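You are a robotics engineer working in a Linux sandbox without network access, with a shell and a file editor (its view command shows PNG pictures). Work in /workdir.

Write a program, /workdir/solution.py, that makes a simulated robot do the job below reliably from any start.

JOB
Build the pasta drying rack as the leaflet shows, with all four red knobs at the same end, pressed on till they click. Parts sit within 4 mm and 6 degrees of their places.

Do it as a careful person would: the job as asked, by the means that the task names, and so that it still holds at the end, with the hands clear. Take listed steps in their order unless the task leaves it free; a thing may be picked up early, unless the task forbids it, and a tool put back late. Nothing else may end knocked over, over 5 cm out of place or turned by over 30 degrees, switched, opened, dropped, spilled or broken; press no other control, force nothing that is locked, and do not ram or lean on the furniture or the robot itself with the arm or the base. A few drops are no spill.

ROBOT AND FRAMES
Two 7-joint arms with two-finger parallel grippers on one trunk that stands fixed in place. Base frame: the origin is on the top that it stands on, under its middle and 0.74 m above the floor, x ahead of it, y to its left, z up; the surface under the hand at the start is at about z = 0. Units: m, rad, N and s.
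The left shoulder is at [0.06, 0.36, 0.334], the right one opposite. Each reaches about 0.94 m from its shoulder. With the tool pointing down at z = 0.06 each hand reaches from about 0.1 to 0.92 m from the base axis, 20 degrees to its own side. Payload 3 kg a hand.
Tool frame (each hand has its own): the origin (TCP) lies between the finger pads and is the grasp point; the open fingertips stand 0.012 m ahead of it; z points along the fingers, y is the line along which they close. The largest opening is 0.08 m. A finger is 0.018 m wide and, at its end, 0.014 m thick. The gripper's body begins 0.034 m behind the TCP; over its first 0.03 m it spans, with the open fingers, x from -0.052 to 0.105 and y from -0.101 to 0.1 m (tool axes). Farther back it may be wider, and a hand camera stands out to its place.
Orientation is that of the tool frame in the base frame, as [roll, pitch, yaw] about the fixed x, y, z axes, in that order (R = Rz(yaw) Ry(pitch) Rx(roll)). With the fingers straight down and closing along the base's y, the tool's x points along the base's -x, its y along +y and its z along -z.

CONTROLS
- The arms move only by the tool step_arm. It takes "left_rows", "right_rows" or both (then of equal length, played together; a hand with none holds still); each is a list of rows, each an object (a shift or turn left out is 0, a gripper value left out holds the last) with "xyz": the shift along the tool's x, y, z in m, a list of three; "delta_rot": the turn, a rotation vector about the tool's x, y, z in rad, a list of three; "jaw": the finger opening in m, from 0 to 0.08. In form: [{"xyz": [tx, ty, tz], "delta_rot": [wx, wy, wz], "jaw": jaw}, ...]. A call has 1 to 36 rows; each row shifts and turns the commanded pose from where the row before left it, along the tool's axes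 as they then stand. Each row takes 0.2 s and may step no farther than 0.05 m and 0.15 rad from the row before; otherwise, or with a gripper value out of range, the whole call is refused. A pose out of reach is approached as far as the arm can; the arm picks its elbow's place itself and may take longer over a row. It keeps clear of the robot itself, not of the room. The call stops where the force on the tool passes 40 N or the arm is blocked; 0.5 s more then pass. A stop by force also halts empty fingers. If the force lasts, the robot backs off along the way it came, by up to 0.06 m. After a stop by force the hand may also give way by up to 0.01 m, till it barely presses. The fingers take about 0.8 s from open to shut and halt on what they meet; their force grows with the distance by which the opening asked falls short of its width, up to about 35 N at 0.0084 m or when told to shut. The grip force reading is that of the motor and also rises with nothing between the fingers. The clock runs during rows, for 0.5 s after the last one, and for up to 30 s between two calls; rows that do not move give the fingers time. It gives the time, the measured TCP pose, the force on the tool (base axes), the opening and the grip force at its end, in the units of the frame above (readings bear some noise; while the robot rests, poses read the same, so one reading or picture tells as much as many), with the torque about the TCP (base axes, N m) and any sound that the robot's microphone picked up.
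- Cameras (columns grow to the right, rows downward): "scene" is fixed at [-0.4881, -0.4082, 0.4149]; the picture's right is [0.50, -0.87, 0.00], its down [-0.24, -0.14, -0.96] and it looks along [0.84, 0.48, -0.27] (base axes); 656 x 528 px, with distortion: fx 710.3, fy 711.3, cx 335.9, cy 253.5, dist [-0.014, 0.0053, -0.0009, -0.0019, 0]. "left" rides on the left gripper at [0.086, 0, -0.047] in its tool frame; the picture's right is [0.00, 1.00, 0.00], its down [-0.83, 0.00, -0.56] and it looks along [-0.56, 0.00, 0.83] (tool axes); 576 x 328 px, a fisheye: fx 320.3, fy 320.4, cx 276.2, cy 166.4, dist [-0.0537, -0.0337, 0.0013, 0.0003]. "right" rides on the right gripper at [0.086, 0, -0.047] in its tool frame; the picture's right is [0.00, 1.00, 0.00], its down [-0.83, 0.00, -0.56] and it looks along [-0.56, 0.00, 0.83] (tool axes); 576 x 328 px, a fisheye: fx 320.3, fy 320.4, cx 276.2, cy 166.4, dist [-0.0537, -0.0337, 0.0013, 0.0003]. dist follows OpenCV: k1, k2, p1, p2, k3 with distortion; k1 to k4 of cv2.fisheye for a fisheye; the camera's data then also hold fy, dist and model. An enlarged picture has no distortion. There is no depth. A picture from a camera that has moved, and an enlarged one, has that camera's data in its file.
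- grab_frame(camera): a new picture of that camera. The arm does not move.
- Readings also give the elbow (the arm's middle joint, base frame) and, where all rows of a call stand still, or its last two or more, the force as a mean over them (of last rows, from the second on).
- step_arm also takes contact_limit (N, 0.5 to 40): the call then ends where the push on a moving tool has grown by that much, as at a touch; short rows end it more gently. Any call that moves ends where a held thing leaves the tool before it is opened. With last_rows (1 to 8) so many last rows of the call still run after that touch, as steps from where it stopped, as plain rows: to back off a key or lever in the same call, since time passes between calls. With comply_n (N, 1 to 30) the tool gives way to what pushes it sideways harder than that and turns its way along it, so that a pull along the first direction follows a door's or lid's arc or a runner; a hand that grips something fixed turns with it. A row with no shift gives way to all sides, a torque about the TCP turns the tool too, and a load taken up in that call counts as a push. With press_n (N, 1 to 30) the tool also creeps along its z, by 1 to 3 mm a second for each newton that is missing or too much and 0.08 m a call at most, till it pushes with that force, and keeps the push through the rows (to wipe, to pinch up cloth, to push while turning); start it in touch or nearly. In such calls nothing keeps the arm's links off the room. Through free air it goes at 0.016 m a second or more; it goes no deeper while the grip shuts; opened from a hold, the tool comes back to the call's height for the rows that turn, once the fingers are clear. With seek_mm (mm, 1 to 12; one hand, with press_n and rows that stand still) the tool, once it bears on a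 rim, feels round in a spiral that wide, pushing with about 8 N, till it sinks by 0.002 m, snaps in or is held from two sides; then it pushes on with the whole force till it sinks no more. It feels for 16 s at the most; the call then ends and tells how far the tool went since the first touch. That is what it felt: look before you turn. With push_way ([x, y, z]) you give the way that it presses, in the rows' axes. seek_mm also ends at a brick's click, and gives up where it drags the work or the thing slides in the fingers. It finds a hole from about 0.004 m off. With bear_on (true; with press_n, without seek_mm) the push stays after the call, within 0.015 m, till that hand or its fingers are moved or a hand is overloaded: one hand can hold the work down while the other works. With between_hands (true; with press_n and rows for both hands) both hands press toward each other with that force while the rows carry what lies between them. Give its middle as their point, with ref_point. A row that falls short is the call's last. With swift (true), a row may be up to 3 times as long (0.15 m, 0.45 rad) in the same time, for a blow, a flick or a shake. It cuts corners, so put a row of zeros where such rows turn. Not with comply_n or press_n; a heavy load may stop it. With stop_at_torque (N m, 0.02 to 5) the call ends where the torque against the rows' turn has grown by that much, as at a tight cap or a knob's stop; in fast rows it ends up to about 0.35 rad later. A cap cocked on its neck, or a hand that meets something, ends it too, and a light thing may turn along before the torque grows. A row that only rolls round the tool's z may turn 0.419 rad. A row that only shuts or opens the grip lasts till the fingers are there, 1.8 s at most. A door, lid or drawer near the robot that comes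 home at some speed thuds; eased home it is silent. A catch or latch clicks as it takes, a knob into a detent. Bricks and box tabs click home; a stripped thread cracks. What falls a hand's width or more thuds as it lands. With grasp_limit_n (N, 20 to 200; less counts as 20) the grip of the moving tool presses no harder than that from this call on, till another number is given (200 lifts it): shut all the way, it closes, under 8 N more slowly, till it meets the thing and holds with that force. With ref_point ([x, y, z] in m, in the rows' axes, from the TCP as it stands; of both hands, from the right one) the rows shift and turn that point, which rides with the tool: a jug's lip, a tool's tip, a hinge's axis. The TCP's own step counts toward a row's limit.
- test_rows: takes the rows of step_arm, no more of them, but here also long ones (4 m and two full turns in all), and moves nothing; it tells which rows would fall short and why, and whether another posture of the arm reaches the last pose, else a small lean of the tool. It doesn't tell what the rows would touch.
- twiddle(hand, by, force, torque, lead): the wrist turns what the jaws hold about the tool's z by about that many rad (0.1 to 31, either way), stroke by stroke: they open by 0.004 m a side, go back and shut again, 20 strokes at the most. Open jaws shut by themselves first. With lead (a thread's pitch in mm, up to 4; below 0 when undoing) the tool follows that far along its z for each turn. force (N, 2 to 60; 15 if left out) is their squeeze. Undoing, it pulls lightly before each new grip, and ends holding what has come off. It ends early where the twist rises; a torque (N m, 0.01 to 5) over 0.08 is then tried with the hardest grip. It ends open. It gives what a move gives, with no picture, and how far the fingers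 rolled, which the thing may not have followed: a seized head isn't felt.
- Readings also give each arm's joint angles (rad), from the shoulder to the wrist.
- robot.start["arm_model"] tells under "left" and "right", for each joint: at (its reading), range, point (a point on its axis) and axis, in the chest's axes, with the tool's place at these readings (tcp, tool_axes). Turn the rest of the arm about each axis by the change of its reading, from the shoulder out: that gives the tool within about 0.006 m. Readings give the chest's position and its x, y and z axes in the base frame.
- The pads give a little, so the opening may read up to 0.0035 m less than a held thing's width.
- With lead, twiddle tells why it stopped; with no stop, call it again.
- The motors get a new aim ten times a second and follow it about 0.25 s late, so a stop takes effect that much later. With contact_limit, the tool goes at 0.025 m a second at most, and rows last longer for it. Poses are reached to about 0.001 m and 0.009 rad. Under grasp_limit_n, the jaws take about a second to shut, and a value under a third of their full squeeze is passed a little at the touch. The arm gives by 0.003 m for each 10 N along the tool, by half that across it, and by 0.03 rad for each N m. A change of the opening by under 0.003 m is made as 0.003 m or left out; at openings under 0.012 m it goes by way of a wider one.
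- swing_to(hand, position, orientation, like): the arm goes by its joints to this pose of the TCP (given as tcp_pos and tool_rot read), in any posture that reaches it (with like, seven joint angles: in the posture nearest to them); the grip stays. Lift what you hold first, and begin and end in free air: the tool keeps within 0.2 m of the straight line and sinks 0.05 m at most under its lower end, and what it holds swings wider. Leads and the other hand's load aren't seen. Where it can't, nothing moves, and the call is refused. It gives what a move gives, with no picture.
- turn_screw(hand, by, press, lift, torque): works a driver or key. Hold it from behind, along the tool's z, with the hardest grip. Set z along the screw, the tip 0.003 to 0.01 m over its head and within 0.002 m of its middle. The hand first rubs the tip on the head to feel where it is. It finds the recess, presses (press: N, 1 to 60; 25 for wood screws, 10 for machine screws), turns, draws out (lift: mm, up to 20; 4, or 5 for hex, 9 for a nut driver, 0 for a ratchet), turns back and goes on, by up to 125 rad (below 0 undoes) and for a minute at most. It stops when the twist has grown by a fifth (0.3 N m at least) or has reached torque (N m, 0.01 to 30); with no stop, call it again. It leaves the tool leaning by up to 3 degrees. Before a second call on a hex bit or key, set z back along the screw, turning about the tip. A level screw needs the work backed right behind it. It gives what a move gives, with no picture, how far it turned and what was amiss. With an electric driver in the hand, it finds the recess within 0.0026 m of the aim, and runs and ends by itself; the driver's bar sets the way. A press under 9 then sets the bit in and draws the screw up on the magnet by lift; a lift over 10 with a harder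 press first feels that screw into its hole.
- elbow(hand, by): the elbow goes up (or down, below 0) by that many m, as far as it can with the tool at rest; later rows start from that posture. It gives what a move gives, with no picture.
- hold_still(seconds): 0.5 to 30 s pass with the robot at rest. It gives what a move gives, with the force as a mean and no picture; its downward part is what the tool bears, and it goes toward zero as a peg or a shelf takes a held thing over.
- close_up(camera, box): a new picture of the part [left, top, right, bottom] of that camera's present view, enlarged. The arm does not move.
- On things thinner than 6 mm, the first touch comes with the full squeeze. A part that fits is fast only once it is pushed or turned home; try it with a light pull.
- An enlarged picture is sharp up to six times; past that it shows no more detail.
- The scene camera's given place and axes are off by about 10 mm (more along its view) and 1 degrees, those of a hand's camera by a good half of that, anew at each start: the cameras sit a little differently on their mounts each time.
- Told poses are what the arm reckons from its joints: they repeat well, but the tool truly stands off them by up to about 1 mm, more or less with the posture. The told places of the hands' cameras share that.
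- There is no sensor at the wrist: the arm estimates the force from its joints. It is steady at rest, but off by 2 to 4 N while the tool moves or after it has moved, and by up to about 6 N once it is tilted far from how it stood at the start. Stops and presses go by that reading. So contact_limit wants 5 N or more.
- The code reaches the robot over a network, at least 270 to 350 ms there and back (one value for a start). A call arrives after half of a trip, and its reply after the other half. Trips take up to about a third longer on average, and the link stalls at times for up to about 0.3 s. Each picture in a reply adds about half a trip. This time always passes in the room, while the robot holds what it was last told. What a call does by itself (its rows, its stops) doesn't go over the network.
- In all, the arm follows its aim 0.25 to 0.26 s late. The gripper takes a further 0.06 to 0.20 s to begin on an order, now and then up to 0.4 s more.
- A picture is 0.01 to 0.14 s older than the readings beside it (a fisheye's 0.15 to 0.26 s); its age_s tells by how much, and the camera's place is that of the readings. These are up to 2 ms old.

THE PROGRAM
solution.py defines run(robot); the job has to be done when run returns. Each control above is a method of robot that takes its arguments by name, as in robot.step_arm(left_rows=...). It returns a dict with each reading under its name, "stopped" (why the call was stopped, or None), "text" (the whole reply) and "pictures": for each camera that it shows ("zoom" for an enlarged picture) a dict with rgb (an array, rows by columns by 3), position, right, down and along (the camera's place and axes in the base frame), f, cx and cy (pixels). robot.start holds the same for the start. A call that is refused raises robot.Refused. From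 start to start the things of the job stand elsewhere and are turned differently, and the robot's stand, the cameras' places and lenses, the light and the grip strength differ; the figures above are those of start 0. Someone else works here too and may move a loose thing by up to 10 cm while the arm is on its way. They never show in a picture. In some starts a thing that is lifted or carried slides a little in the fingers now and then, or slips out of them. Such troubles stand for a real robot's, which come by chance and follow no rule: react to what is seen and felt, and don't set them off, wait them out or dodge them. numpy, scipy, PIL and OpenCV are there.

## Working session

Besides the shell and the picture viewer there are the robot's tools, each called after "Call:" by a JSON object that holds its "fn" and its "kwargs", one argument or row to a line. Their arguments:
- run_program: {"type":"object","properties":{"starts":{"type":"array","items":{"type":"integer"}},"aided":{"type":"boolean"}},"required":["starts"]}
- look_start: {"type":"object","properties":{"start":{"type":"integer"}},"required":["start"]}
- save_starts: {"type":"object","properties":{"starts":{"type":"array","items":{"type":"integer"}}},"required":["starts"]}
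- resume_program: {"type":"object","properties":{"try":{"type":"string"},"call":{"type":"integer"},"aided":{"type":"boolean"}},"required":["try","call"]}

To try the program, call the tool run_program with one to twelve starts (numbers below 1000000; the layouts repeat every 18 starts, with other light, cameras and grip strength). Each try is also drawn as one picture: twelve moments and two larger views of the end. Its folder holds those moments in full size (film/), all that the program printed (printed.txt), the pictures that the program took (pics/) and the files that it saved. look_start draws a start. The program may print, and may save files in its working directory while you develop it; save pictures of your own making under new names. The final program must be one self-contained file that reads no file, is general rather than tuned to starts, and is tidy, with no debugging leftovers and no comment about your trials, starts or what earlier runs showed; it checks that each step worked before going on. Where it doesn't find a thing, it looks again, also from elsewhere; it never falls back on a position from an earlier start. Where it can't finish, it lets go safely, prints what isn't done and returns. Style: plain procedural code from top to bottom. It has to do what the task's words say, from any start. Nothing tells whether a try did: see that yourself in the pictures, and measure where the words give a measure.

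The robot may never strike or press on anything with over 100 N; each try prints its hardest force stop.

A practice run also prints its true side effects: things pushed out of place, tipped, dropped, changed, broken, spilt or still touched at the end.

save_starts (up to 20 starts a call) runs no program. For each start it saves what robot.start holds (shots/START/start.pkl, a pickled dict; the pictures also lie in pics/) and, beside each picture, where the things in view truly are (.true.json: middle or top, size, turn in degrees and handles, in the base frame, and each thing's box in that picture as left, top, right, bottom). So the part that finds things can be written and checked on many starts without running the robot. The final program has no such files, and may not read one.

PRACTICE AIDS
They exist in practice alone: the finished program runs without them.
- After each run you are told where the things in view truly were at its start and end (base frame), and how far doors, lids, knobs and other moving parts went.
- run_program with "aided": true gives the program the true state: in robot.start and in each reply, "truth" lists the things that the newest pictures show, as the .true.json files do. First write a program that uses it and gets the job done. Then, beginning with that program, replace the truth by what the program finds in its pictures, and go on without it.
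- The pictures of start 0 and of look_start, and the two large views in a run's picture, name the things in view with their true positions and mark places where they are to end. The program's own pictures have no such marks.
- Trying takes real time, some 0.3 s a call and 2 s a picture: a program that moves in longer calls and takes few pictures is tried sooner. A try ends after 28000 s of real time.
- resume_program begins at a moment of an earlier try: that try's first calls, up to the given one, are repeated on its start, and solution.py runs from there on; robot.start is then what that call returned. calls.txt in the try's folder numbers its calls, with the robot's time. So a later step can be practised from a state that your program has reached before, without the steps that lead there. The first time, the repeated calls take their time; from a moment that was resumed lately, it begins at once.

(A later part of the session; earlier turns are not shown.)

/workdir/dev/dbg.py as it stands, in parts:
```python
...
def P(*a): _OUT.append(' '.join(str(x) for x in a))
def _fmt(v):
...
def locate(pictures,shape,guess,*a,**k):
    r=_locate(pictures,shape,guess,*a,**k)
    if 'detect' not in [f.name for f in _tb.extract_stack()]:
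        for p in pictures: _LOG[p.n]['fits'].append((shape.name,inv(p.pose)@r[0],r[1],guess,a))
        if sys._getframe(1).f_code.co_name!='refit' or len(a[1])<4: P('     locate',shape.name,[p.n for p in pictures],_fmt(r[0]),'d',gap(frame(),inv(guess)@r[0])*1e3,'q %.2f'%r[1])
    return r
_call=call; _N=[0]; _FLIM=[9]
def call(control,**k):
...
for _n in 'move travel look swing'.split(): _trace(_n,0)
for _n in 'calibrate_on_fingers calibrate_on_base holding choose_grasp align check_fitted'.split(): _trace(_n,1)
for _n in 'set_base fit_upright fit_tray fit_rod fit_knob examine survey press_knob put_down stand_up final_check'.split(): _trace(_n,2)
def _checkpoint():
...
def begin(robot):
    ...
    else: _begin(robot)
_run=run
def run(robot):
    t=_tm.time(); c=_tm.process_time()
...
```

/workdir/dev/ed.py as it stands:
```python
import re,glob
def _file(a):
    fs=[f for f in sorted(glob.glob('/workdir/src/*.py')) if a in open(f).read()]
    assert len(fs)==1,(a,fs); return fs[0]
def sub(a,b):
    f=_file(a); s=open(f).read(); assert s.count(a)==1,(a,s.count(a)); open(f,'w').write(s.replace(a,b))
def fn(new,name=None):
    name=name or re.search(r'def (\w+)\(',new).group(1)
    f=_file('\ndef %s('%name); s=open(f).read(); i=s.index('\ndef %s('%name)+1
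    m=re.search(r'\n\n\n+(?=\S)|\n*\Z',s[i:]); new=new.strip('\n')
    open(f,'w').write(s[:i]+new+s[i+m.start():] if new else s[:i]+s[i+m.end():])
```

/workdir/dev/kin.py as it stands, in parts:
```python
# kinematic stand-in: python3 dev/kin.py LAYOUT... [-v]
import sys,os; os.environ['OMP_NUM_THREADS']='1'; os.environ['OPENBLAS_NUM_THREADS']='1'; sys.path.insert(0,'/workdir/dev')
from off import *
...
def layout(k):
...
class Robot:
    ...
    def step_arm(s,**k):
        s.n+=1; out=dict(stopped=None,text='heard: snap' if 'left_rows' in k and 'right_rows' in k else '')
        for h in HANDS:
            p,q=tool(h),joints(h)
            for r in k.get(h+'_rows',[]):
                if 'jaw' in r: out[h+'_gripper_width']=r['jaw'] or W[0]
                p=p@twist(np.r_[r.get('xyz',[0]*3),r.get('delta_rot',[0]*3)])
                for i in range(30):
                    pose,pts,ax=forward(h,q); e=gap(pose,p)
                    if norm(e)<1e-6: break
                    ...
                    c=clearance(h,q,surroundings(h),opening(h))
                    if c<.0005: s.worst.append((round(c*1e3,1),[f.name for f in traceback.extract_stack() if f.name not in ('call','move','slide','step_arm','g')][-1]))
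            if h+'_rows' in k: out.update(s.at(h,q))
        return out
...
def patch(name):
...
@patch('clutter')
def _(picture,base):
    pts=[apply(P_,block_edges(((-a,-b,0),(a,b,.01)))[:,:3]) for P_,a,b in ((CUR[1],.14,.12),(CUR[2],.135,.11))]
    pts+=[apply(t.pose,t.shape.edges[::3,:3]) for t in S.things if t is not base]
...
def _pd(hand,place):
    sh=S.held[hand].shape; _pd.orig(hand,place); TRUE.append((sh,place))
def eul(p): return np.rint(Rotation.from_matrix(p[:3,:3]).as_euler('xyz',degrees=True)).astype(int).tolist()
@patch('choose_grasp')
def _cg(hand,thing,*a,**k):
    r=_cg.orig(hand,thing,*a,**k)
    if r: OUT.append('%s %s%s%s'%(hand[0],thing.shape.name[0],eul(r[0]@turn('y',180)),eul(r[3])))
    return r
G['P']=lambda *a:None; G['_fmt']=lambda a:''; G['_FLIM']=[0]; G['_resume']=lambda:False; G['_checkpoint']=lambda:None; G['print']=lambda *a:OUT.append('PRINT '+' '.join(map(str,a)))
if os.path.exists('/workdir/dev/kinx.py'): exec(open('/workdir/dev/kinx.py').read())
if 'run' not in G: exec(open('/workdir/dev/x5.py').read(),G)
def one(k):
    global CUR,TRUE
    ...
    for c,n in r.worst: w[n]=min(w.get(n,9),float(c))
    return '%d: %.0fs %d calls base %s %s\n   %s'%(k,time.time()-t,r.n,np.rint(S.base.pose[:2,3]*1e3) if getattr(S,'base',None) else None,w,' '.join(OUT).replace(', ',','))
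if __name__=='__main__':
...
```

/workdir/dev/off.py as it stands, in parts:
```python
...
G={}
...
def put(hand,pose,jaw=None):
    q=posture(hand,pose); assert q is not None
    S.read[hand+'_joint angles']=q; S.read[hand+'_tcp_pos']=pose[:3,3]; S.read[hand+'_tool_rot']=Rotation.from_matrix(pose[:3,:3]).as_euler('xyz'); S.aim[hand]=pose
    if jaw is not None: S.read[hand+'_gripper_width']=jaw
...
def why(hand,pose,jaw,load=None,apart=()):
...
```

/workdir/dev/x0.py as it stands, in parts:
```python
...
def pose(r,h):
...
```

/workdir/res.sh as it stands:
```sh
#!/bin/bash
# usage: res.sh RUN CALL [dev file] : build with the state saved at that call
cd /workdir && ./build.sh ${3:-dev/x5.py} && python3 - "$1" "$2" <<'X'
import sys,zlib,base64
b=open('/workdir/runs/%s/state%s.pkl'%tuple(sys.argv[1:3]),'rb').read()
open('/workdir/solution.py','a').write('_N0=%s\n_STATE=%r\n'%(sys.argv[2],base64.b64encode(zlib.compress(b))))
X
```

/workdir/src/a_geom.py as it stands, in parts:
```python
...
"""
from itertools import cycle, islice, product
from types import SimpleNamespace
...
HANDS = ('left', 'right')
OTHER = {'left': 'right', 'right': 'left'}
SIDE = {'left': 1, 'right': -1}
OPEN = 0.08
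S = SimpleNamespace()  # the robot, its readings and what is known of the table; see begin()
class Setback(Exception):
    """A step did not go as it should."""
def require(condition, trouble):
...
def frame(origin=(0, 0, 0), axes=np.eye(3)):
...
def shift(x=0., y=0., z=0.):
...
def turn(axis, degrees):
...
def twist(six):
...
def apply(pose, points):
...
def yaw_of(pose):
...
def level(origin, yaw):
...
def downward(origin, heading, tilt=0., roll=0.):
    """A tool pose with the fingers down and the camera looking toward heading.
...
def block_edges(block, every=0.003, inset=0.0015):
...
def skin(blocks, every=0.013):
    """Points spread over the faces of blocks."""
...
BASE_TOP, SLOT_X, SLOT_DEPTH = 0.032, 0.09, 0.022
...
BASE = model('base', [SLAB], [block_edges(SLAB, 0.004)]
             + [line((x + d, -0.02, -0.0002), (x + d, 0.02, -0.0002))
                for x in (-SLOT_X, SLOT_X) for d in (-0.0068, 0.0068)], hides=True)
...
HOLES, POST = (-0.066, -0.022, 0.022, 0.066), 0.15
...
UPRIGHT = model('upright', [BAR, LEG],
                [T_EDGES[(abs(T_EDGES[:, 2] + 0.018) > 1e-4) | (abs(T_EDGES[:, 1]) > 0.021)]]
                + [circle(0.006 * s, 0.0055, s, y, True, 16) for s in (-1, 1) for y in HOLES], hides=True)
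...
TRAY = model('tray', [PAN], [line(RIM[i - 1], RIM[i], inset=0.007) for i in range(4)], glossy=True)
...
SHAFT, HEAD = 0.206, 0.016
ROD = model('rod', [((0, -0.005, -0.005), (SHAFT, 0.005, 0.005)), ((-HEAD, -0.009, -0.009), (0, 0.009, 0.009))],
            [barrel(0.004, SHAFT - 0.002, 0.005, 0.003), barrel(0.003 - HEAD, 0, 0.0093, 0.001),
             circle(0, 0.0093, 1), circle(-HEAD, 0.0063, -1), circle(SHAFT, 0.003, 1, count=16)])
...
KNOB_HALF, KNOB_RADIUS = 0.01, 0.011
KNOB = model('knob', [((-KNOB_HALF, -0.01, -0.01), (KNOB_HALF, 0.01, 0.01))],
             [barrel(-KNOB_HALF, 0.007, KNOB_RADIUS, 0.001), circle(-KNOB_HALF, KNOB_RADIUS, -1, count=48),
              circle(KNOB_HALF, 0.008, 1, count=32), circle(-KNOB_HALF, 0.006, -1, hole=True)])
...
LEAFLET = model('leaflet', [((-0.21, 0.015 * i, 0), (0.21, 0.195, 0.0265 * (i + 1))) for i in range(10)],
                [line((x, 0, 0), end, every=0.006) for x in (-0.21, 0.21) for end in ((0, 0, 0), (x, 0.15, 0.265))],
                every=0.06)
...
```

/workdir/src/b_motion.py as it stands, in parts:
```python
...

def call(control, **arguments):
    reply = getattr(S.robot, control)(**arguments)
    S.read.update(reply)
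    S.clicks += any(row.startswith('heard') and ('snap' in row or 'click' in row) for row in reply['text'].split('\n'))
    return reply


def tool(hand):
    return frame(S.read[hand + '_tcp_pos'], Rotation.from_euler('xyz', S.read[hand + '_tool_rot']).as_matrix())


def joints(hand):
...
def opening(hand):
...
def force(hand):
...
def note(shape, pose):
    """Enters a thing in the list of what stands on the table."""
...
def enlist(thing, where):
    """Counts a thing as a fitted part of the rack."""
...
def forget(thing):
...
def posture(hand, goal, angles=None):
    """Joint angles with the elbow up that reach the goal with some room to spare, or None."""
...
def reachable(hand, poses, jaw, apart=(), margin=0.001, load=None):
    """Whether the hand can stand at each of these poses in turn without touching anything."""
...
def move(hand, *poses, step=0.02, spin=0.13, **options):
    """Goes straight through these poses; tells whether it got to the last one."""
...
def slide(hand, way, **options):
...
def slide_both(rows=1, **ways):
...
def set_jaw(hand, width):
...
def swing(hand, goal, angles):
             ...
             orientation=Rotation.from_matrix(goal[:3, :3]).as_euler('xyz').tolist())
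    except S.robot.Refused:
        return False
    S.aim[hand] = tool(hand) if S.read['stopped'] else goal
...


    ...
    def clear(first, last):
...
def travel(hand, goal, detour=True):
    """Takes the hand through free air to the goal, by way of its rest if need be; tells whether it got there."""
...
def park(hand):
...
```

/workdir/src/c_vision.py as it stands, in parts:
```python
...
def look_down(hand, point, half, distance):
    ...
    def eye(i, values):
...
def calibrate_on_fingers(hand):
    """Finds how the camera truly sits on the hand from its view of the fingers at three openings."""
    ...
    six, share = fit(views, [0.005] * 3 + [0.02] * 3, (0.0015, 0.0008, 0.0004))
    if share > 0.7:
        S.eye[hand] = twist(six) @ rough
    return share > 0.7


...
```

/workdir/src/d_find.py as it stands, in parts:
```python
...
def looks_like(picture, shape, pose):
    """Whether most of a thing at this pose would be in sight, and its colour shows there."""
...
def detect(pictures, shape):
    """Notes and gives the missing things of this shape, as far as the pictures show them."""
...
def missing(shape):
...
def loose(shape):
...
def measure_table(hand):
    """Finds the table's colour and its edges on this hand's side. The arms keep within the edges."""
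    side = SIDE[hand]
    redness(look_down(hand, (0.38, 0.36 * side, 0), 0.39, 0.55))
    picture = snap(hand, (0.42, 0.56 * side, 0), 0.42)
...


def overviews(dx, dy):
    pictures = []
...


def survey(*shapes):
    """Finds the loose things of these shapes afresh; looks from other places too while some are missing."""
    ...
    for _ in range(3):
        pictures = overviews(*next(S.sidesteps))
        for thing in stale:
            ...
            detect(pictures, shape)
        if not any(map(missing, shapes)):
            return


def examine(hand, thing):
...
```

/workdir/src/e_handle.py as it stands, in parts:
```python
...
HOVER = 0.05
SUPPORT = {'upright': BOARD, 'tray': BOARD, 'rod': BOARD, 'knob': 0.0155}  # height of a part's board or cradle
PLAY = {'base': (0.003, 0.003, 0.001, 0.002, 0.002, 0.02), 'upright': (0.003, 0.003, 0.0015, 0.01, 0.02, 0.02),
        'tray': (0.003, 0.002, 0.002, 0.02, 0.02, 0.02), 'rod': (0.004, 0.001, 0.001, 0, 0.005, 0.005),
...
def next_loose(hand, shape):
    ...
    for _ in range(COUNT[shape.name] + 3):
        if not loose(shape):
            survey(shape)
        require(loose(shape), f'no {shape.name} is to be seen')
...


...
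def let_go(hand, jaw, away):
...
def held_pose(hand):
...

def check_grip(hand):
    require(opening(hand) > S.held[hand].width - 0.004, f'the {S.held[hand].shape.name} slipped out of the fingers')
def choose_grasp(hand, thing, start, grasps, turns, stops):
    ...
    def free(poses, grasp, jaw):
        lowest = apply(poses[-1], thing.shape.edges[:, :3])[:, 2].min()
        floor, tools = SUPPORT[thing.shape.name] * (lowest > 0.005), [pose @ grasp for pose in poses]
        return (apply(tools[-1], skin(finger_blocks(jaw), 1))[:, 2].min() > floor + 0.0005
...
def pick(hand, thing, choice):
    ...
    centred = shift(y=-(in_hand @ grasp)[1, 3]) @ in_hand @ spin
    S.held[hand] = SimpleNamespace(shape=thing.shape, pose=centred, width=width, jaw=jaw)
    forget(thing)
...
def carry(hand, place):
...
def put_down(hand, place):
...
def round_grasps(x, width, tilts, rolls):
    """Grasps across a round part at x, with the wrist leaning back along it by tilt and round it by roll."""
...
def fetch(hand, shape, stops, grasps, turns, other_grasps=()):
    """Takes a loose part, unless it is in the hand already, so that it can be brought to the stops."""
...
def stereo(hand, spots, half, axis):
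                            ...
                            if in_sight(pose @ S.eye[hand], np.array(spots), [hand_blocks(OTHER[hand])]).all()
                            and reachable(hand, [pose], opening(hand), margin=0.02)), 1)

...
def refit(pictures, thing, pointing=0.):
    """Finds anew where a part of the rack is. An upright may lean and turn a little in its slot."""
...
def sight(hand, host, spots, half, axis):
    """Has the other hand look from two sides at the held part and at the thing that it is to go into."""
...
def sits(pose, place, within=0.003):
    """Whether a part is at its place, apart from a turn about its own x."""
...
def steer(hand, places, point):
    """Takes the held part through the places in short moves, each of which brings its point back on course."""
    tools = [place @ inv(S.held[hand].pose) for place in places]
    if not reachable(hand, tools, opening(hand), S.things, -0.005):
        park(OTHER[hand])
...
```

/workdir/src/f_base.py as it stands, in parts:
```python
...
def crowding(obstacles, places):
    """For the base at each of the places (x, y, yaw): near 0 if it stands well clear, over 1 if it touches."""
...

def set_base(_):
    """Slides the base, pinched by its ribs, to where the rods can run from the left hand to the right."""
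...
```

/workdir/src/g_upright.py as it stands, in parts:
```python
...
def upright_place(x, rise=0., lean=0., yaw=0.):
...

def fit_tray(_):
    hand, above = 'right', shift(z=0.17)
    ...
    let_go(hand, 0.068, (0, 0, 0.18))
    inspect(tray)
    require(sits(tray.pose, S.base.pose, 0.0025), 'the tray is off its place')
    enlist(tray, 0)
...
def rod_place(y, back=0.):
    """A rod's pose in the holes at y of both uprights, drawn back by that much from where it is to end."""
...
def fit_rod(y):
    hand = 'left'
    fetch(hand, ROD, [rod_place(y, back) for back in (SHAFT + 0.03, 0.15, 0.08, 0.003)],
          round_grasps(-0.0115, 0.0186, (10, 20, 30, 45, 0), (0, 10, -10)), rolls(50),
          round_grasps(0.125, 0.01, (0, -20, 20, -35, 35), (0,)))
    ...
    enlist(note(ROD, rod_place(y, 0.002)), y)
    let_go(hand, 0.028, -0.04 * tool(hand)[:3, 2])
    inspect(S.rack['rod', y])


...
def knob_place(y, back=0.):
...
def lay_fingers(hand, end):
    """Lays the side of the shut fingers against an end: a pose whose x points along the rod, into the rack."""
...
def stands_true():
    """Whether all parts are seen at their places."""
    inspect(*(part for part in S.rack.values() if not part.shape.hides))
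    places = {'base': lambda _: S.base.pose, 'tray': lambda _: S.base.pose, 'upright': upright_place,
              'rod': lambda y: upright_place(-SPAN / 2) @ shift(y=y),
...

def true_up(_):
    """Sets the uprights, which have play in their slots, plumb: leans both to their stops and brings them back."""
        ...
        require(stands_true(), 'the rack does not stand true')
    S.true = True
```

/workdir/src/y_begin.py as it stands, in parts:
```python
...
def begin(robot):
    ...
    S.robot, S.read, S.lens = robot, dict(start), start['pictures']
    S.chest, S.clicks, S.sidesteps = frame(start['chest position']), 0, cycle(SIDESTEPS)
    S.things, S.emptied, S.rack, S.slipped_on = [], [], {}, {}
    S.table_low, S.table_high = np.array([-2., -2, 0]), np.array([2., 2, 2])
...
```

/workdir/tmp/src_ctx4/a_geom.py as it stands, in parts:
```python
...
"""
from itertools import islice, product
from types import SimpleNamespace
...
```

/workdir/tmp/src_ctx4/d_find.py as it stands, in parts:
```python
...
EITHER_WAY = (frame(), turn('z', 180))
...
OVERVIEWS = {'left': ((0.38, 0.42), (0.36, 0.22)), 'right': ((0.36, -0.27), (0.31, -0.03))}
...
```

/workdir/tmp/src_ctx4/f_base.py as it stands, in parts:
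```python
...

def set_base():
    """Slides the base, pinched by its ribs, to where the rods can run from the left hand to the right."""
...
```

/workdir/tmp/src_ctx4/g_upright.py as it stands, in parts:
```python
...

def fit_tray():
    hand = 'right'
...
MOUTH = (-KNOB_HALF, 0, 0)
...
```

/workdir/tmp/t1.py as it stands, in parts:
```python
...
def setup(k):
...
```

```bash
cd /workdir && python3 - <<'X'
import sys; sys.path.insert(0,'dev')
from ed import *
sub("from itertools import cycle, islice, product","from itertools import islice, product")
fn('''
def call(control, **arguments):
    try:
        reply = getattr(S.robot, control)(**arguments)
    except S.robot.Refused as refusal:
        raise Setback(f'{control} was refused ({refusal})') from refusal
    S.read.update(reply)
    S.heard += [row for row in reply['text'].split('\\n') if row.startswith('heard')]
    return reply
''')
sub("    except S.robot.Refused:\n        return False","    except Setback:\n        return False")
fn('''
def sidestep():
    """A shift of the place to look from, which is another one after each look in vain."""
    return np.array([*SIDESTEPS[S.in_vain % len(SIDESTEPS)], 0])


def overviews():
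    pictures = []
    for hand in HANDS:
        park(OTHER[hand])
        pictures += [look_down(hand, (x, y, 0) + sidestep(), 0.39, 0.55) for x, y in OVERVIEWS[hand]]
    return pictures
''','overviews')
sub("overviews(*next(S.sidesteps))","overviews()")
sub("""        if not any(map(missing, shapes)):
            return
""","""        if not any(map(missing, shapes)):
            return
        S.in_vain += 1
""")
sub("look_down(hand, (0.38, 0.36 * side, 0), 0.39, 0.55)","look_down(hand, (0.38, 0.36 * side, 0) + sidestep(), 0.39, 0.55)")
sub("""    if share > 0.7:
        S.eye[hand] = twist(six) @ rough
    return share > 0.7""","""    require(share > 0.7, f'the {hand} camera does not make out its fingers')
    S.eye[hand] = twist(six) @ rough""")
sub("        if not loose(shape):\n            survey(shape)","        if missing(shape):\n            survey(shape)")
fn('''
def gripping(hand):
    return opening(hand) > S.held[hand].width - 0.004


def check_grip(hand):
    require(gripping(hand), f'the {S.held[hand].shape.name} slipped out of the fingers')
''','check_grip')
sub("pose=centred, width=width, jaw=jaw)","pose=centred, width=width, jaw=jaw, source=tool(hand))")
sub("def set_base(_):","def set_base():")
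sub("def fit_tray(_):","def fit_tray():")
fn('''
def inspect():
    """Makes sure from above that the fitted parts are there, finds just where, and gives the picture."""
    park('left')
    picture = look_down('right', apply(S.base.pose, (0, 0, 0.08)) + 0.3 * sidestep(), 0.2, 0.32)
    for part in S.rack.values():
        refit([picture], part)
    return picture
''')
sub("    inspect(tray)\n","    refit([inspect()], tray)\n")
sub("""    let_go(hand, 0.028, -0.04 * tool(hand)[:3, 2])
    inspect(S.rack['rod', y])
""","""    let_go(hand, 0.028, -0.04 * tool(hand)[:3, 2])
""")
fn('','press_knob')
fn('''
def slip_knob_on(y):
    """Slips a knob over its rod's tip and lets go, while the left hand backs the rod's head."""
    hand = 'right'
    by_ends = [(spin @ downward((0, 0, 0.004), heading), 2 * KNOB_HALF, 0.029)
               for spin in rolls(40) for heading in (90, -90)]
    fetch(hand, KNOB, [knob_place(y, 0.05), knob_place(y, 0.003)],
          round_grasps(0.002, 2 * KNOB_RADIUS, (0,), (0,))[::2], rolls(40), by_ends)
    carry(hand, knob_place(y, 0.05))
    spots = apply(knob_place(y), [(-0.016, 0, 0.02), (0.04, 0, 0)])
    sight(hand, S.rack['upright', SLOT_X], spots, 0.11, rod_place(y)[:3, 0])
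    lay_fingers('left', rod_place(y, HEAD))
    S.heard = []
    steer(hand, [knob_place(y, back) for back in (0.03, 0.022, 0.016, 0.01, 0.0025)], MOUTH)
    require(sits(held_pose(hand), knob_place(y), 0.006), 'the knob does not go over the rod')
    let_go(hand, 0.031, 0.03 * rod_place(y)[:3, 0])


def clicked():
    return any('snap' in sound or 'click' in sound for sound in S.heard)


def fit_knob(y):
    """Presses a knob on with the right fingers till it clicks; the left ones make up for what they give."""
    if looks_like(inspect(), KNOB, knob_place(y, 0.003)):
        lay_fingers('left', rod_place(y, HEAD))
    else:
        slip_knob_on(y)
    knob, along, stand = note(KNOB, knob_place(y, 0.002)), rod_place(y)[:3, 0], tool('left')[:3, 3]
    lay_fingers('right', knob_place(y, KNOB_HALF + 0.004) @ turn('z', 180))
    for _ in range(20):
        give = (stand - tool('left')[:3, 3]) @ along
        slide_both(left=np.clip(give, 0, 0.001) * along, right=-0.0008 * along)
        if clicked() or S.read['stopped'] or force('right') @ along > 33:
            break
    slide_both(12, left=-0.024 * along, right=0.024 * along)
    forget(knob)
    require(clicked(), 'the knob did not click')
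    enlist(note(KNOB, knob_place(y)), y)
''','fit_knob')
sub("    inspect(*(part for part in S.rack.values() if not part.shape.hides))\n","    inspect()\n")
sub("def true_up(_):","def true_up():")
sub("    S.true = True\n","")
sub("    S.chest, S.clicks, S.sidesteps = frame(start['chest position']), 0, cycle(SIDESTEPS)\n    S.things, S.emptied, S.rack, S.slipped_on = [], [], {}, {}",
    "    S.chest, S.heard, S.in_vain = frame(start['chest position']), [], 0\n    S.things, S.emptied, S.rack = [], [], {}")
X
cat > src/z_run.py <<'X'


def look_around():
    """Gets to know the table and the cameras, and finds the parts."""
    for hand in HANDS:
        slide(hand, (0, 0, max(0, 0.4 - tool(hand)[2, 3])), step=0.04)
    for hand in HANDS:
        travel(hand, downward((0.4, 0.36 * SIDE[hand], 0.4), 0), False)
    for hand in HANDS:
        measure_table(hand)
        calibrate_on_fingers(hand)
    survey(LEAFLET, BASE, UPRIGHT, TRAY, ROD, KNOB)


def draw_back(hand):
    """Takes a hand back to where it last stood in free air, with its part if it still has it."""
    if S.held[hand] and not gripping(hand):
        S.held[hand] = None
    if not S.held[hand] and opening(hand) > 0.003 and S.read[hand + '_finger_force'] > 10:
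        set_jaw(hand, min(OPEN, opening(hand) + 0.01))
    move(hand, S.haven[hand], step=0.008, contact_limit=15)


def find_rack():
    """Finds the base anew, wherever it has been pushed, and the fitted parts with it."""
    park('left')
    picture = look_down('right', S.base.pose[:3, 3], 0.3, 0.55)
    known, S.things = S.things, []
    found = detect([picture], BASE)
    S.things = known
    for base in found:
        moved = min((base.pose @ way @ inv(S.base.pose) for way in EITHER_WAY), key=lambda way: abs(yaw_of(way)))
        for part in S.rack.values():
            part.pose = moved @ part.pose
    inspect()


def attempt(step, *arguments, tries=6):
    """Does a step; after a setback it draws the hands back, looks at the rack and begins the step anew."""
    for count in range(tries):
        try:
            if count and S.rack:
                find_rack()
            return step(*arguments)
        except Setback as trouble:
            print(f'Setback: {trouble}.')
            S.in_vain += 1
            for hand in HANDS:
                draw_back(hand)
    raise Setback(f'{tries} tries have failed')


def clear_hands():
    """Lays down what a hand still holds where it was taken from, and takes both hands out of the way."""
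    for hand in sorted(HANDS, key=lambda hand: bool(S.held[hand])):
        if S.held[hand]:
            put_down(hand, S.held[hand].source @ S.held[hand].pose)
        require(park(hand), f'the {hand} hand does not get to its rest')


def run(robot):
    begin(robot)
    steps = [('finding the parts', look_around), ('setting the base', set_base),
             *((f'upright {n}', fit_upright, x) for n, x in enumerate((-SLOT_X, SLOT_X), 1)),
             ('the tray', fit_tray),
             *((f'rod {n}', fit_rod, y) for n, y in enumerate(HOLES, 1)),
             *((f'knob {n}', fit_knob, y) for n, y in enumerate(HOLES, 1)),
             ('truing up', true_up)]
    try:
        while steps:
            attempt(*steps[0][1:])
            steps.pop(0)
        print('The rack is built.')
    except Setback as trouble:
        print(f'Giving up, as {trouble}. Not done: {", ".join(step[0] for step in steps)}.')
    try:
        clear_hands()
    except Setback as trouble:
        print(f'The hands are not at rest: {trouble}.')
X
python3 - <<'X'
import sys; sys.path.insert(0,'/workdir/dev')
from ed import *
sub("""    hand = 'left'
    fetch(hand, ROD,""","""    hand = 'left'
    inspect()
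    fetch(hand, ROD,""")
s=open('/workdir/dev/dbg.py').read()
s=s.replace("_run=run\n","""_attempt=attempt; _K=[0]
def attempt(step,*a):
    _K[0]+=1
    if _K[0]<getattr(S,'step',0): return
    if _K[0]>globals().get('_LAST',99): raise SystemError('last')
    S.step=_K[0]; _checkpoint(); _attempt(step,*a)
_print=print
def print(*a):
    e=sys.exc_info()[1]
    P('#%d %.1fs PRINT'%(_N[0],S.read['time_s']),*a,[f.name for f in _tb.extract_tb(e.__traceback__) if f.name not in ('g','require')][1:] if e else ''); _print(*a)
_run=run
""")
s=s.replace("'calibrate_on_fingers calibrate_on_base holding choose_grasp align check_fitted'","'stands_true'")
s=s.replace("survey press_knob put_down stand_up final_check","survey pick lay_fingers put_down true_up find_rack")
s=s.replace("if 'detect' not in [f.name for f in _tb.extract_stack()]:","st=[f.name for f in _tb.extract_stack()]\n    if 'detect' not in st:")
s=s.replace("if sys._getframe(1).f_code.co_name!='refit' or len(a[1])<4: P(","if 'inspect' in st:\n            if len(a[1])<4: _Q.append('%s%s%.2f'%(shape.name[0],_fmt((r[0] if shape is BASE else inv(S.base.pose)@r[0])[:3,3]),r[1]))\n        elif sys._getframe(1).f_code.co_name!='refit' or len(a[1])<4: P(")
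s=s.replace("_call=call;","""_Q=[]; _inspect=inspect
def inspect():
    try: return _inspect()
    finally: P('   inspect',len(_LOG)-1,*_Q); _Q.clear()
_call=call;""")
open('/workdir/dev/dbg.py','w').write(s)
s=open('/workdir/dev/kin.py').read()
s=s.replace("def _(picture,base):\n","def _():\n    base=S.base; G['look_down']('right',(.3,.09,0),.39,.55)\n")
s=s.replace("apply(P_,block_edges(((-a,-b,0),(a,b,.01)))[:,:3])","apply(P_,np.vstack([skin([((-a,-b,0),(a,b,.01))],.02),block_edges(((-a,-b,0),(a,b,.01)),.006)[:,:3]]))")
s=s.replace("def eul(p)","""@patch('looks_like')
def _(*a): return False
def eul(p)""")
s=s.replace("""@patch('choose_grasp')
def _cg(hand,thing,*a,**k):
    r=_cg.orig(hand,thing,*a,**k)
    if r: OUT""","""@patch('pick')
def _cg(hand,thing,r):
    _cg.orig(hand,thing,r)
    if r: OUT""")
s=s.replace("TRUE.append((sh,place))","TRUE.append((sh,place)); OUT.append('PUT%s'%np.rint([*place[:3,3]*1e3,yaw_of(place)]).astype(int).tolist())")
s=s.replace("' '.join(OUT).replace(', ',',')","' '.join(OUT).replace(', ',',').replace('][0,0,0]',']').replace('r k[0,0,180]','K')")
open('/workdir/dev/kin.py','w').write(s)
X
sed -i 's/\${3:-dev\/x5.py}/$3/' res.sh
time python3 dev/kin.py 2>&1 | cut -c1-700
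```

```text
< truncated: earlier output is in /tmp/bash_jobs.1000/381fcabeb990/stdout >
80][-50,0,0] PRINT Setback: the knob lies where it cannot be taken. PRINT Setback: the knob lies where it cannot be taken. PRINT Setback: the knob lies where it cannot be taken. PRINT Setback: the knob lies where it cannot be taken. PRINT Setback: the knob lies where it cannot be taken. PRINT Setback: the knob lies where it cannot be taken. PRINT Giving up,as 6 tries have failed. Not done: knob 1,knob 2,knob 3,knob 4,truing up.
8: 52s 290 calls base [370. 140.] {'steer': 0.2}
   r u[0,10,90] r u[0,10,90] r t[0,0,0][0,0,180] l r[0,-10,0][20,0,0] l r[0,-10,0][10,0,0] l r[0,-10,0][10,0,0] l r[0,-10,0][10,0,0] PRINT Setback: the knob lies where it cannot be taken. PRINT Setback: the knob lies where it cannot be taken. PRINT Setback: the knob lies where it cannot be taken. PRINT Setback: the knob lies where it cannot be taken. PRINT Setback: the knob lies where it cannot be taken. PRINT Setback: the knob lies where it cannot be taken. PRINT Giving up,as 6 tries have failed. Not done: knob 1,knob 2,knob 3,knob 4,truing up.
9: 49s 293 calls base [350. 140.] {'steer': -10.9, 'travel': -12.0}
   r u[0,0,90] r u[0,20,90] r t[0,0,0] l r[10,-10,-2][30,0,0] l r[0,-10,0][10,0,0] l r[0,-10,0][10,0,0] l r[0,-20,0][-10,0,0] PRINT Setback: the knob lies where it cannot be taken. PRINT Setback: the knob lies where it cannot be taken. PRINT Setback: the knob lies where it cannot be taken. PRINT Setback: the knob lies where it cannot be taken. PRINT Setback: the knob lies where it cannot be taken. PRINT Setback: the knob lies where it cannot be taken. PRINT Giving up,as 6 tries have failed. Not done: knob 1,knob 2,knob 3,knob 4,truing up.
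10: 49s 305 calls base [360. 175.] {'close_on': -0.0, 'steer': 0.2}
   r u[0,20,90] r u[0,30,90] r t[0,0,0][0,0,180] l r[0,-10,0][20,0,0] l r[0,-10,0][10,0,0] l r[0,-10,0][10,0,0] l r[0,-20,0][10,0,0] PRINT Setback: the knob lies where it cannot be taken. PRINT Setback: the knob lies where it cannot be taken. PRINT Setback: the knob lies where it cannot be taken. PRINT Setback: the knob lies where it cannot be taken. PRINT Setback: the knob lies where it cannot be taken. PRINT Setback: the knob lies where it cannot be taken. PRINT Giving up,as 6 tries have failed. Not done: knob 1,knob 2,knob 3,knob 4,truing up.
11: 48s 289 calls base [370. 150.] {'steer': 0.2}
   r u[0,10,90] r u[0,10,90] r t[0,0,0][0,0,180] l r[0,-10,0][20,0,0] l r[0,-10,0][10,0,0] l r[0,-10,0][10,0,0] l r[0,30,180] PRINT Setback: the knob lies where it cannot be taken. PRINT Setback: the knob lies where it cannot be taken. PRINT Setback: the knob lies where it cannot be taken. PRINT Setback: the knob lies where it cannot be taken. PRINT Setback: the knob lies where it cannot be taken. PRINT Setback: the knob lies where it cannot be taken. PRINT Giving up,as 6 tries have failed. Not done: knob 1,knob 2,knob 3,knob 4,truing up.
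12: 42s 297 calls base [290.  70.] {'travel': -4.5, 'steer': 0.2}
   r u[0,10,90] r u[0,10,90] r t[0,0,0][0,0,180] l r[0,-20,0][50,0,0] l r[0,-10,0][40,0,0] l r[0,30,180][30,0,0] l r[0,45,180][10,0,0] PRINT Setback: the knob lies where it cannot be taken. PRINT Setback: the knob lies where it cannot be taken. PRINT Setback: the knob lies where it cannot be taken. PRINT Setback: the knob lies where it cannot be taken. PRINT Setback: the knob lies where it cannot be taken. PRINT Setback: the knob lies where it cannot be taken. PRINT Giving up,as 6 tries have failed. Not done: knob 1,knob 2,knob 3,knob 4,truing up.
13: 145s 312 calls base [370.  -0.] {'steer': 0.2, 'put_down': -1.0}
   r u[0,10,90] r u[0,20,90] r t[0,0,0][0,0,180] l r[10,-10,-2][30,0,0] l r[0,-10,0][10,0,0] l r[0,30,180] r r[0,-20,180][10,0,0] PUT[357,390,27,-92] l r[0,-10,0][10,0,0] PRINT Setback: the knob lies where it cannot be taken. PRINT Setback: the knob lies where it cannot be taken. PRINT Setback: the knob lies where it cannot be taken. PRINT Setback: the knob lies where it cannot be taken. PRINT Setback: the knob lies where it cannot be taken. PRIN
Still running in the background as job /tmp/bash_jobs.1000/381fcabeb990 (pid 4225).
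```

```bash
cd /workdir && kill -- -$(cat /tmp/bash_jobs.1000/381fcabeb990/pid); python3 - <<'X'
import sys; sys.path.insert(0,'/workdir/dev')
from ed import *
sub("""    by_ends = [(spin""","""    by_sides = [(downward((0.002, 0, height), 180), 2 * KNOB_RADIUS, 0.031) for height in (0.004, 0.0075)]
    by_ends = [(spin""")
sub("""knob_place(y, 0.003)],
          round_grasps(0.002, 2 * KNOB_RADIUS, (0,), (0,))[::2], rolls(40), by_ends)""","""knob_place(y, 0.003)], by_sides, rolls(40), by_ends)""")
s=open('/workdir/dev/kin.py').read()
s=s.replace("[f.name for f in traceback.extract_stack() if f.name not in ('call','move','slide','step_arm','g')][-1]))","h[0]+':'+'/'.join([f.name for f in traceback.extract_stack() if f.name not in ('call','move','slide','step_arm','g')][-2:])+':'+min(why(h,q,opening(h)).items(),key=lambda kv:kv[1][0])[0][3:]))")
s=s.replace("if c<.0005:","if c<-.0005:")
s=s.replace("np.rint(S.base.pose[:2,3]*1e3)","np.rint([*S.base.pose[:2,3]*1e3,yaw_of(S.base.pose)])")
s=s.replace("def one(k):","G['attempt'].__kwdefaults__['tries']=2\ndef one(k):")
open('/workdir/dev/kin.py','w').write(s)
s=open('/workdir/dev/off.py').read()
s=s.replace("""    q=posture(hand,pose)
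    if q is None: return 'no posture'""","""    q=posture(hand,pose) if pose.ndim==2 else pose
    if q is None: return 'no posture'""")
open('/workdir/dev/off.py','w').write(s)
X
time python3 dev/kin.py 2>&1 | cut -c1-420 > tmp/kin.txt; cat tmp/kin.txt | sed 's/r u\[[^ ]* //g; s/r t\[[^ ]* //'
```

```text
0: 35s 320 calls base [350. 125. -90.] {'l:slip_knob_on/lay_fingers:things': -2.7, 'l:fit_knob/slide_both:things': -2.7}
   l r[0,-10,0][30,0,0] l r[0,-10,0][10,0,0] l r[0,-10,0][10,0,0] l r[0,-10,0][10,0,0] K K PRINT Setback: the knob lies where it cannot be taken. PRINT Setback: the knob lies where it cannot be taken. PRINT Giving up,as 2 tries have failed. Not done: knob 3,knob 4,truing up.
1: 11s 113 calls base [370. 150. -90.] {}
   PRINT Setback: the tray is off its place. PRINT Setback: no tray is to be seen. PRINT Giving up,as 2 tries have failed. Not done: the tray,rod 1,rod 2,rod 3,rod 4,knob 1,knob 2,knob 3,knob 4,truing up.
2: 34s 252 calls base [370.  25. -90.] {}
   l r[10,-10,-2][30,0,0] l r[0,-10,0][10,0,0] l r[0,-20,0][10,0,0] l r[-11,-20,4] PRINT Setback: the knob lies where it cannot be taken. PRINT Setback: the knob lies where it cannot be taken. PRINT Giving up,as 2 tries have failed. Not done: knob 1,knob 2,knob 3,knob 4,truing up.
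3: 25s 214 calls base [370.  25. -90.] {}
   l r[0,-10,0][20,0,0] l r[0,-10,0][10,0,0] l r[-11,-20,4] PRINT Setback: the rod lies where it cannot be taken. PRINT Setback: the rod lies where it cannot be taken. PRINT Giving up,as 2 tries have failed. Not done: rod 4,knob 1,knob 2,knob 3,knob 4,truing up.
4: 39s 350 calls base [350. 115. -90.] {'l:enter_hole/steer:things': -1.9, 'r:stereo/travel:other': -8.1, 'l:slip_knob_on/lay_fingers:things': -2.7, 'l:fit_knob/slide_both:things': -2.7}
   l r[0,30,180][30,0,0] l r[0,-10,0][10,0,0] l r[0,-20,0][10,0,0] l r[0,30,180] K K K PRINT Setback: the knob lies where it cannot be taken. PRINT Setback: the knob lies where it cannot be taken. PRINT Giving up,as 2 tries have failed. Not done: knob 4,truing up.
5: 37s 366 calls base [370. 205. -90.] {'l:slip_knob_on/lay_fingers:things': -2.7, 'l:fit_knob/slide_both:things': -2.7}
   l r[0,-10,0][20,0,0] l r[0,-10,0][10,0,0] l r[0,-10,0][10,0,0] l r[0,-10,0][10,0,0] K K K K PRINT The rack is built.
6: 41s 312 calls base [370. 120. -90.] {'l:slip_knob_on/lay_fingers:things': -2.7, 'l:fit_knob/slide_both:things': -2.7}
   l r[0,-10,0][20,0,0] l r[0,-10,0][10,0,0] l r[0,-20,0][10,0,0] l r[12,29,-174][-10,0,0] K K PRINT Setback: the knob lies where it cannot be taken. PRINT Setback: the knob lies where it cannot be taken. PRINT Giving up,as 2 tries have failed. Not done: knob 3,knob 4,truing up.
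7: 46s 362 calls base [400.  70. -90.] {'l:slip_knob_on/lay_fingers:things': -1.0, 'l:fit_knob/slide_both:things': -1.0}
   l r[10,-10,-2][20,0,0] l r[0,-10,0][10,0,0] l r[0,30,180] l r[0,45,180][-50,0,0] K K K PRINT Setback: the knob lies where it cannot be taken. PRINT Setback: the knob lies where it cannot be taken. PRINT Giving up,as 2 tries have failed. Not done: knob 4,truing up.
8: 43s 346 calls base [370. 140. -90.] {'l:slip_knob_on/lay_fingers:things': -2.7, 'l:fit_knob/slide_both:things': -2.7}
   l r[0,-10,0][20,0,0] l r[0,-10,0][10,0,0] l r[0,-10,0][10,0,0] l r[0,-10,0][10,0,0] K K K PRINT Setback: the knob lies where it cannot be taken. PRINT Setback: the knob lies where it cannot be taken. PRINT Giving up,as 2 tries have failed. Not done: knob 4,truing up.
9: 36s 365 calls base [ 350.  140. -100.] {'l:enter_hole/steer:other': -10.9, 'r:stereo/travel:other': -12.0, 'l:slip_knob_on/lay_fingers:things': -2.7, 'l:fit_knob/slide_both:things': -2.7}
   l r[10,-10,-2][30,0,0] l r[0,-10,0][10,0,0] l r[0,-10,0][10,0,0] l r[0,-20,0][-10,0,0] K K K K PRINT The rack is built.
10: 39s 323 calls base [360. 175. -90.] {'l:slip_knob_on/lay_fingers:things': -2.7, 'l:fit_knob/slide_both:things': -2.7}
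   l r[0,-10,0][20,0,0] l r[0,-10,0][10,0,0] l r[0,-10,0][10,0,0] l r[0,-20,0][10,0,0] K K PRINT Setback: the knob lies where it cannot be taken. PRINT Setback: the knob lies where it cannot be taken. PRINT Giving up,as 2 tries have failed. Not done: knob 3,knob 4,truing up.
11: 41s 347 calls base [370. 150. -90.] {'l:slip_knob_on/lay_fingers:things': -2.7, 'l:fit_knob/slide_both:things': -2.7}
   l r[0,-10,0][20,0,0] l r[0,-10,0][10,0,0] l r[0,-10,0][10,0,0] l r[0,30,180] K K K PRINT Setback: the knob lies where it cannot be taken. PRINT Setback: the knob lies where it cannot be taken. PRINT Giving up,as 2 tries have failed. Not done: knob 4,truing up.
12: 32s 290 calls base [290.  70. -85.] {'r:stereo/travel:other': -4.5, 'r:park/travel:other': -3.1, 'l:slip_knob_on/lay_fingers:things': -2.7, 'l:fit_knob/slide_both:things': -2.7}
   l r[0,-20,0][50,0,0] l r[0,-10,0][40,0,0] l r[0,30,180][30,0,0] l r[0,45,180][10,0,0] K PRINT Setback: the knob lies where it cannot be taken. PRINT Setback: the knob lies where it cannot be taken. PRINT Giving up,as 2 tries have failed. Not done: knob 2,knob 3,knob 4,truing up.
13: 37s 272 calls base [370.  -0. -90.] {'r:_pd/put_down:things': -1.0}
   l r[10,-10,-2][30,0,0] l r[0,-10,0][10,0,0] l r[0,30,180] r r[0,-20,180][10,0,0] PUT[357,390,27,-92] l r[0,-10,0][10,0,0] PRINT Setback: the knob lies where it cannot be taken. PRINT Setback: the knob lies where it cannot be taken. PRINT Giving up,as 2 tries have failed. Not done: knob 1,knob 2,knob 3,knob 4,truing up.
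14: 36s 362 calls base [380. 140. -80.] {'r:park/travel:other': -1.6, 'l:slip_knob_on/lay_fingers:things': -2.7, 'l:fit_knob/slide_both:things': -2.7}
   l r[0,-10,0][30,0,0] l r[0,-10,0][20,0,0] l r[0,-20,0][10,0,0] l r[0,45,180] K K K K PRINT The rack is built.
15: 26s 215 calls base [370.  60. -90.] {}
   l r[0,-10,0][20,0,0] l r[0,-10,0][10,0,0] l r[0,30,180] PRINT Setback: the rod lies where it cannot be taken. PRINT Setback: the rod lies where it cannot be taken. PRINT Giving up,as 2 tries have failed. Not done: rod 4,knob 1,knob 2,knob 3,knob 4,truing up.
16: 37s 286 calls base [370.  -0. -90.] {'l:slip_knob_on/lay_fingers:things': -1.0, 'l:fit_knob/slide_both:things': -1.0}
   l r[0,-10,0][20,0,0] l r[0,-10,0][10,0,0] l r[0,-10,0][10,0,0] l r[0,-20,0][10,0,0] K PRINT Setback: the knob lies where it cannot be taken. PRINT Setback: the knob lies where it cannot be taken. PRINT Giving up,as 2 tries have failed. Not done: knob 2,knob 3,knob 4,truing up.
17: 33s 285 calls base [350. 100. -90.] {'l:slip_knob_on/lay_fingers:things': -2.7, 'l:fit_knob/slide_both:things': -2.7}
   l r[0,-10,0][30,0,0] l r[0,-10,0][10,0,0] l r[0,30,180] l r[12,29,-174] K PRINT Setback: the knob lies where it cannot be taken. PRINT Setback: the knob lies where it cannot be taken. PRINT Giving up,as 2 tries have failed. Not done: knob 2,knob 3,knob 4,truing up.bash: kill: (-4225) - No such process

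real	5m16.616s
user	9m51.059s
sys	0m3.512s
```

```bash
cd /workdir && python3 - <<'X'
import sys; sys.path.insert(0,'/workdir/dev')
from ed import *
sub("""SUPPORT = {'upright': BOARD, 'tray': BOARD, 'rod': BOARD, 'knob': 0.0155}  # height of a part's board or cradle
""","")
sub("SUPPORT[thing.shape.name] * (lowest > 0.005)","BOARD * (lowest > 0.005)")
sub("""    by_sides = [(downward((0.002, 0, height), 180), 2 * KNOB_RADIUS, 0.031) for height in (0.004, 0.0075)]
    by_ends = [(spin @ downward((0, 0, 0.004), heading)""","""    by_sides = [(downward((0.002, 0, 0.0075), 180), 2 * KNOB_RADIUS, 0.031)]  # just over the rails of its cradle
    by_ends = [(spin @ downward((0, 0, 0.006), heading)""")
sub("S.things, -0.005):","S.things, 0):")
sub("reachable(hand, [pose], opening(hand), margin=0.02)), 1)","reachable(hand, [pose], opening(hand), margin=0.03)), 1)")
open('/workdir/dev/kinx.py','w').write('''
@patch('fit_tray')
def _ft():
    try: _ft.orig()
    except Setback: TRUE.extend((t.shape,t.pose) for t in loose(TRAY)); raise
''')
X
cat > tmp/t2.py <<'X'
import sys; sys.path.insert(0,'dev'); sys.path.insert(0,'tmp')
from t1 import *
import kin
f=lambda r:'X' if isinstance(r,str) else ','.join('%s%d%s'%(k[3:6],v[0],v[1]) for k,v in r.items() if k!='to_bounds') or 'ok'
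for k,by in ((3,.025),(15,.06)):
    setup(k)
    for t in loose(UPRIGHT)+loose(BASE)+loose(ROD)[1:]: forget(t)
    S.base=note(BASE,level((.37,by,.032),-90))
    for x in (-.09,.09): note(UPRIGHT,upright_place(x))
    t=loose(ROD)[0]
    for tilt in (-10,-20,-35):
        g=downward((.125,0,0),180,tilt)@shift(z=-.002)@EITHER_WAY[1]
        print(k,tilt,f(why('right',shift(z=.05)@t.pose@g,.019,apart=[t])),f(why('right',t.pose@g,.019,apart=[t])),[f(why('right',shift(z=z)@t.pose@shift(y=y)@g,.019,apart=[t])) for y in (.1,.15) for z in (.05,0)])
for k in (12,7,9,14):
    setup(k); kin.CUR=layout(k); S.base=loose(BASE)[0]; G['look_down']=lambda *a:None
    ob=G['clutter']()
    print(k)
    for x in np.arange(.29,.42,.02):
        goals=np.array(list(product([x],np.arange(-.05,.25,.0025),range(-105,-74,5))))
        c=-5*np.log(crowding(ob,goals)); i=c.argmax(); print('  x %.2f y %.3f yaw %d: %.1f'%(*goals[i],c[i]),end='')
    print()
X
python3 tmp/t2.py
```

```text
3 -10 oth9[5, 924] thi18[16, 919] ['ok', 'ok', 'X', 'X']
3 -20 thi19[16, 919] thi-16[16, 919] ['thi18[16, 919]', 'thi-16[16, 919]', 'X', 'thi-9[16, 919]']
3 -35 thi-26[16, 919] thi-36[16, 919] ['thi-36[16, 919]', 'thi-59[16, 919]', 'thi-33[16, 919]', 'thi-51[16, 919]']
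15 -10 oth-1[5, 924] thi14[16, 919] ['X', 'X', 'X', 'X']
15 -20 thi15[16, 919] thi-24[16, 919] ['X', 'X', 'X', 'X']
15 -35 thi-35[16, 919] thi-59[16, 919] ['X', 'X', 'ok', 'thi0[1, 118]']
12
  x 0.29 y 0.070 yaw -85: 16.9  x 0.31 y 0.078 yaw -85: 11.2  x 0.33 y 0.083 yaw -80: 11.6  x 0.35 y 0.085 yaw -80: 11.0  x 0.37 y 0.090 yaw -80: 10.5  x 0.39 y 0.093 yaw -80: 11.1  x 0.41 y 0.095 yaw -80: 10.5
7
  x 0.29 y 0.070 yaw -90: 4.5  x 0.31 y 0.070 yaw -90: 5.3  x 0.33 y 0.070 yaw -90: 5.9  x 0.35 y 0.070 yaw -90: 6.6  x 0.37 y 0.070 yaw -90: 7.2  x 0.39 y 0.070 yaw -90: 7.9  x 0.41 y 0.070 yaw -90: 8.6
9
  x 0.29 y 0.150 yaw -100: 20.1  x 0.31 y 0.148 yaw -100: 20.8  x 0.33 y 0.145 yaw -100: 19.8  x 0.35 y 0.140 yaw -100: 20.7  x 0.37 y 0.138 yaw -100: 20.2  x 0.39 y 0.135 yaw -90: 16.9  x 0.41 y 0.125 yaw -75: 10.6
14
  x 0.29 y 0.113 yaw -75: 23.5  x 0.31 y 0.123 yaw -80: 21.4  x 0.33 y 0.130 yaw -80: 19.7  x 0.35 y 0.133 yaw -80: 19.3  x 0.37 y 0.138 yaw -80: 18.1  x 0.39 y 0.143 yaw -80: 17.7  x 0.41 y 0.143 yaw -80: 14.3
```

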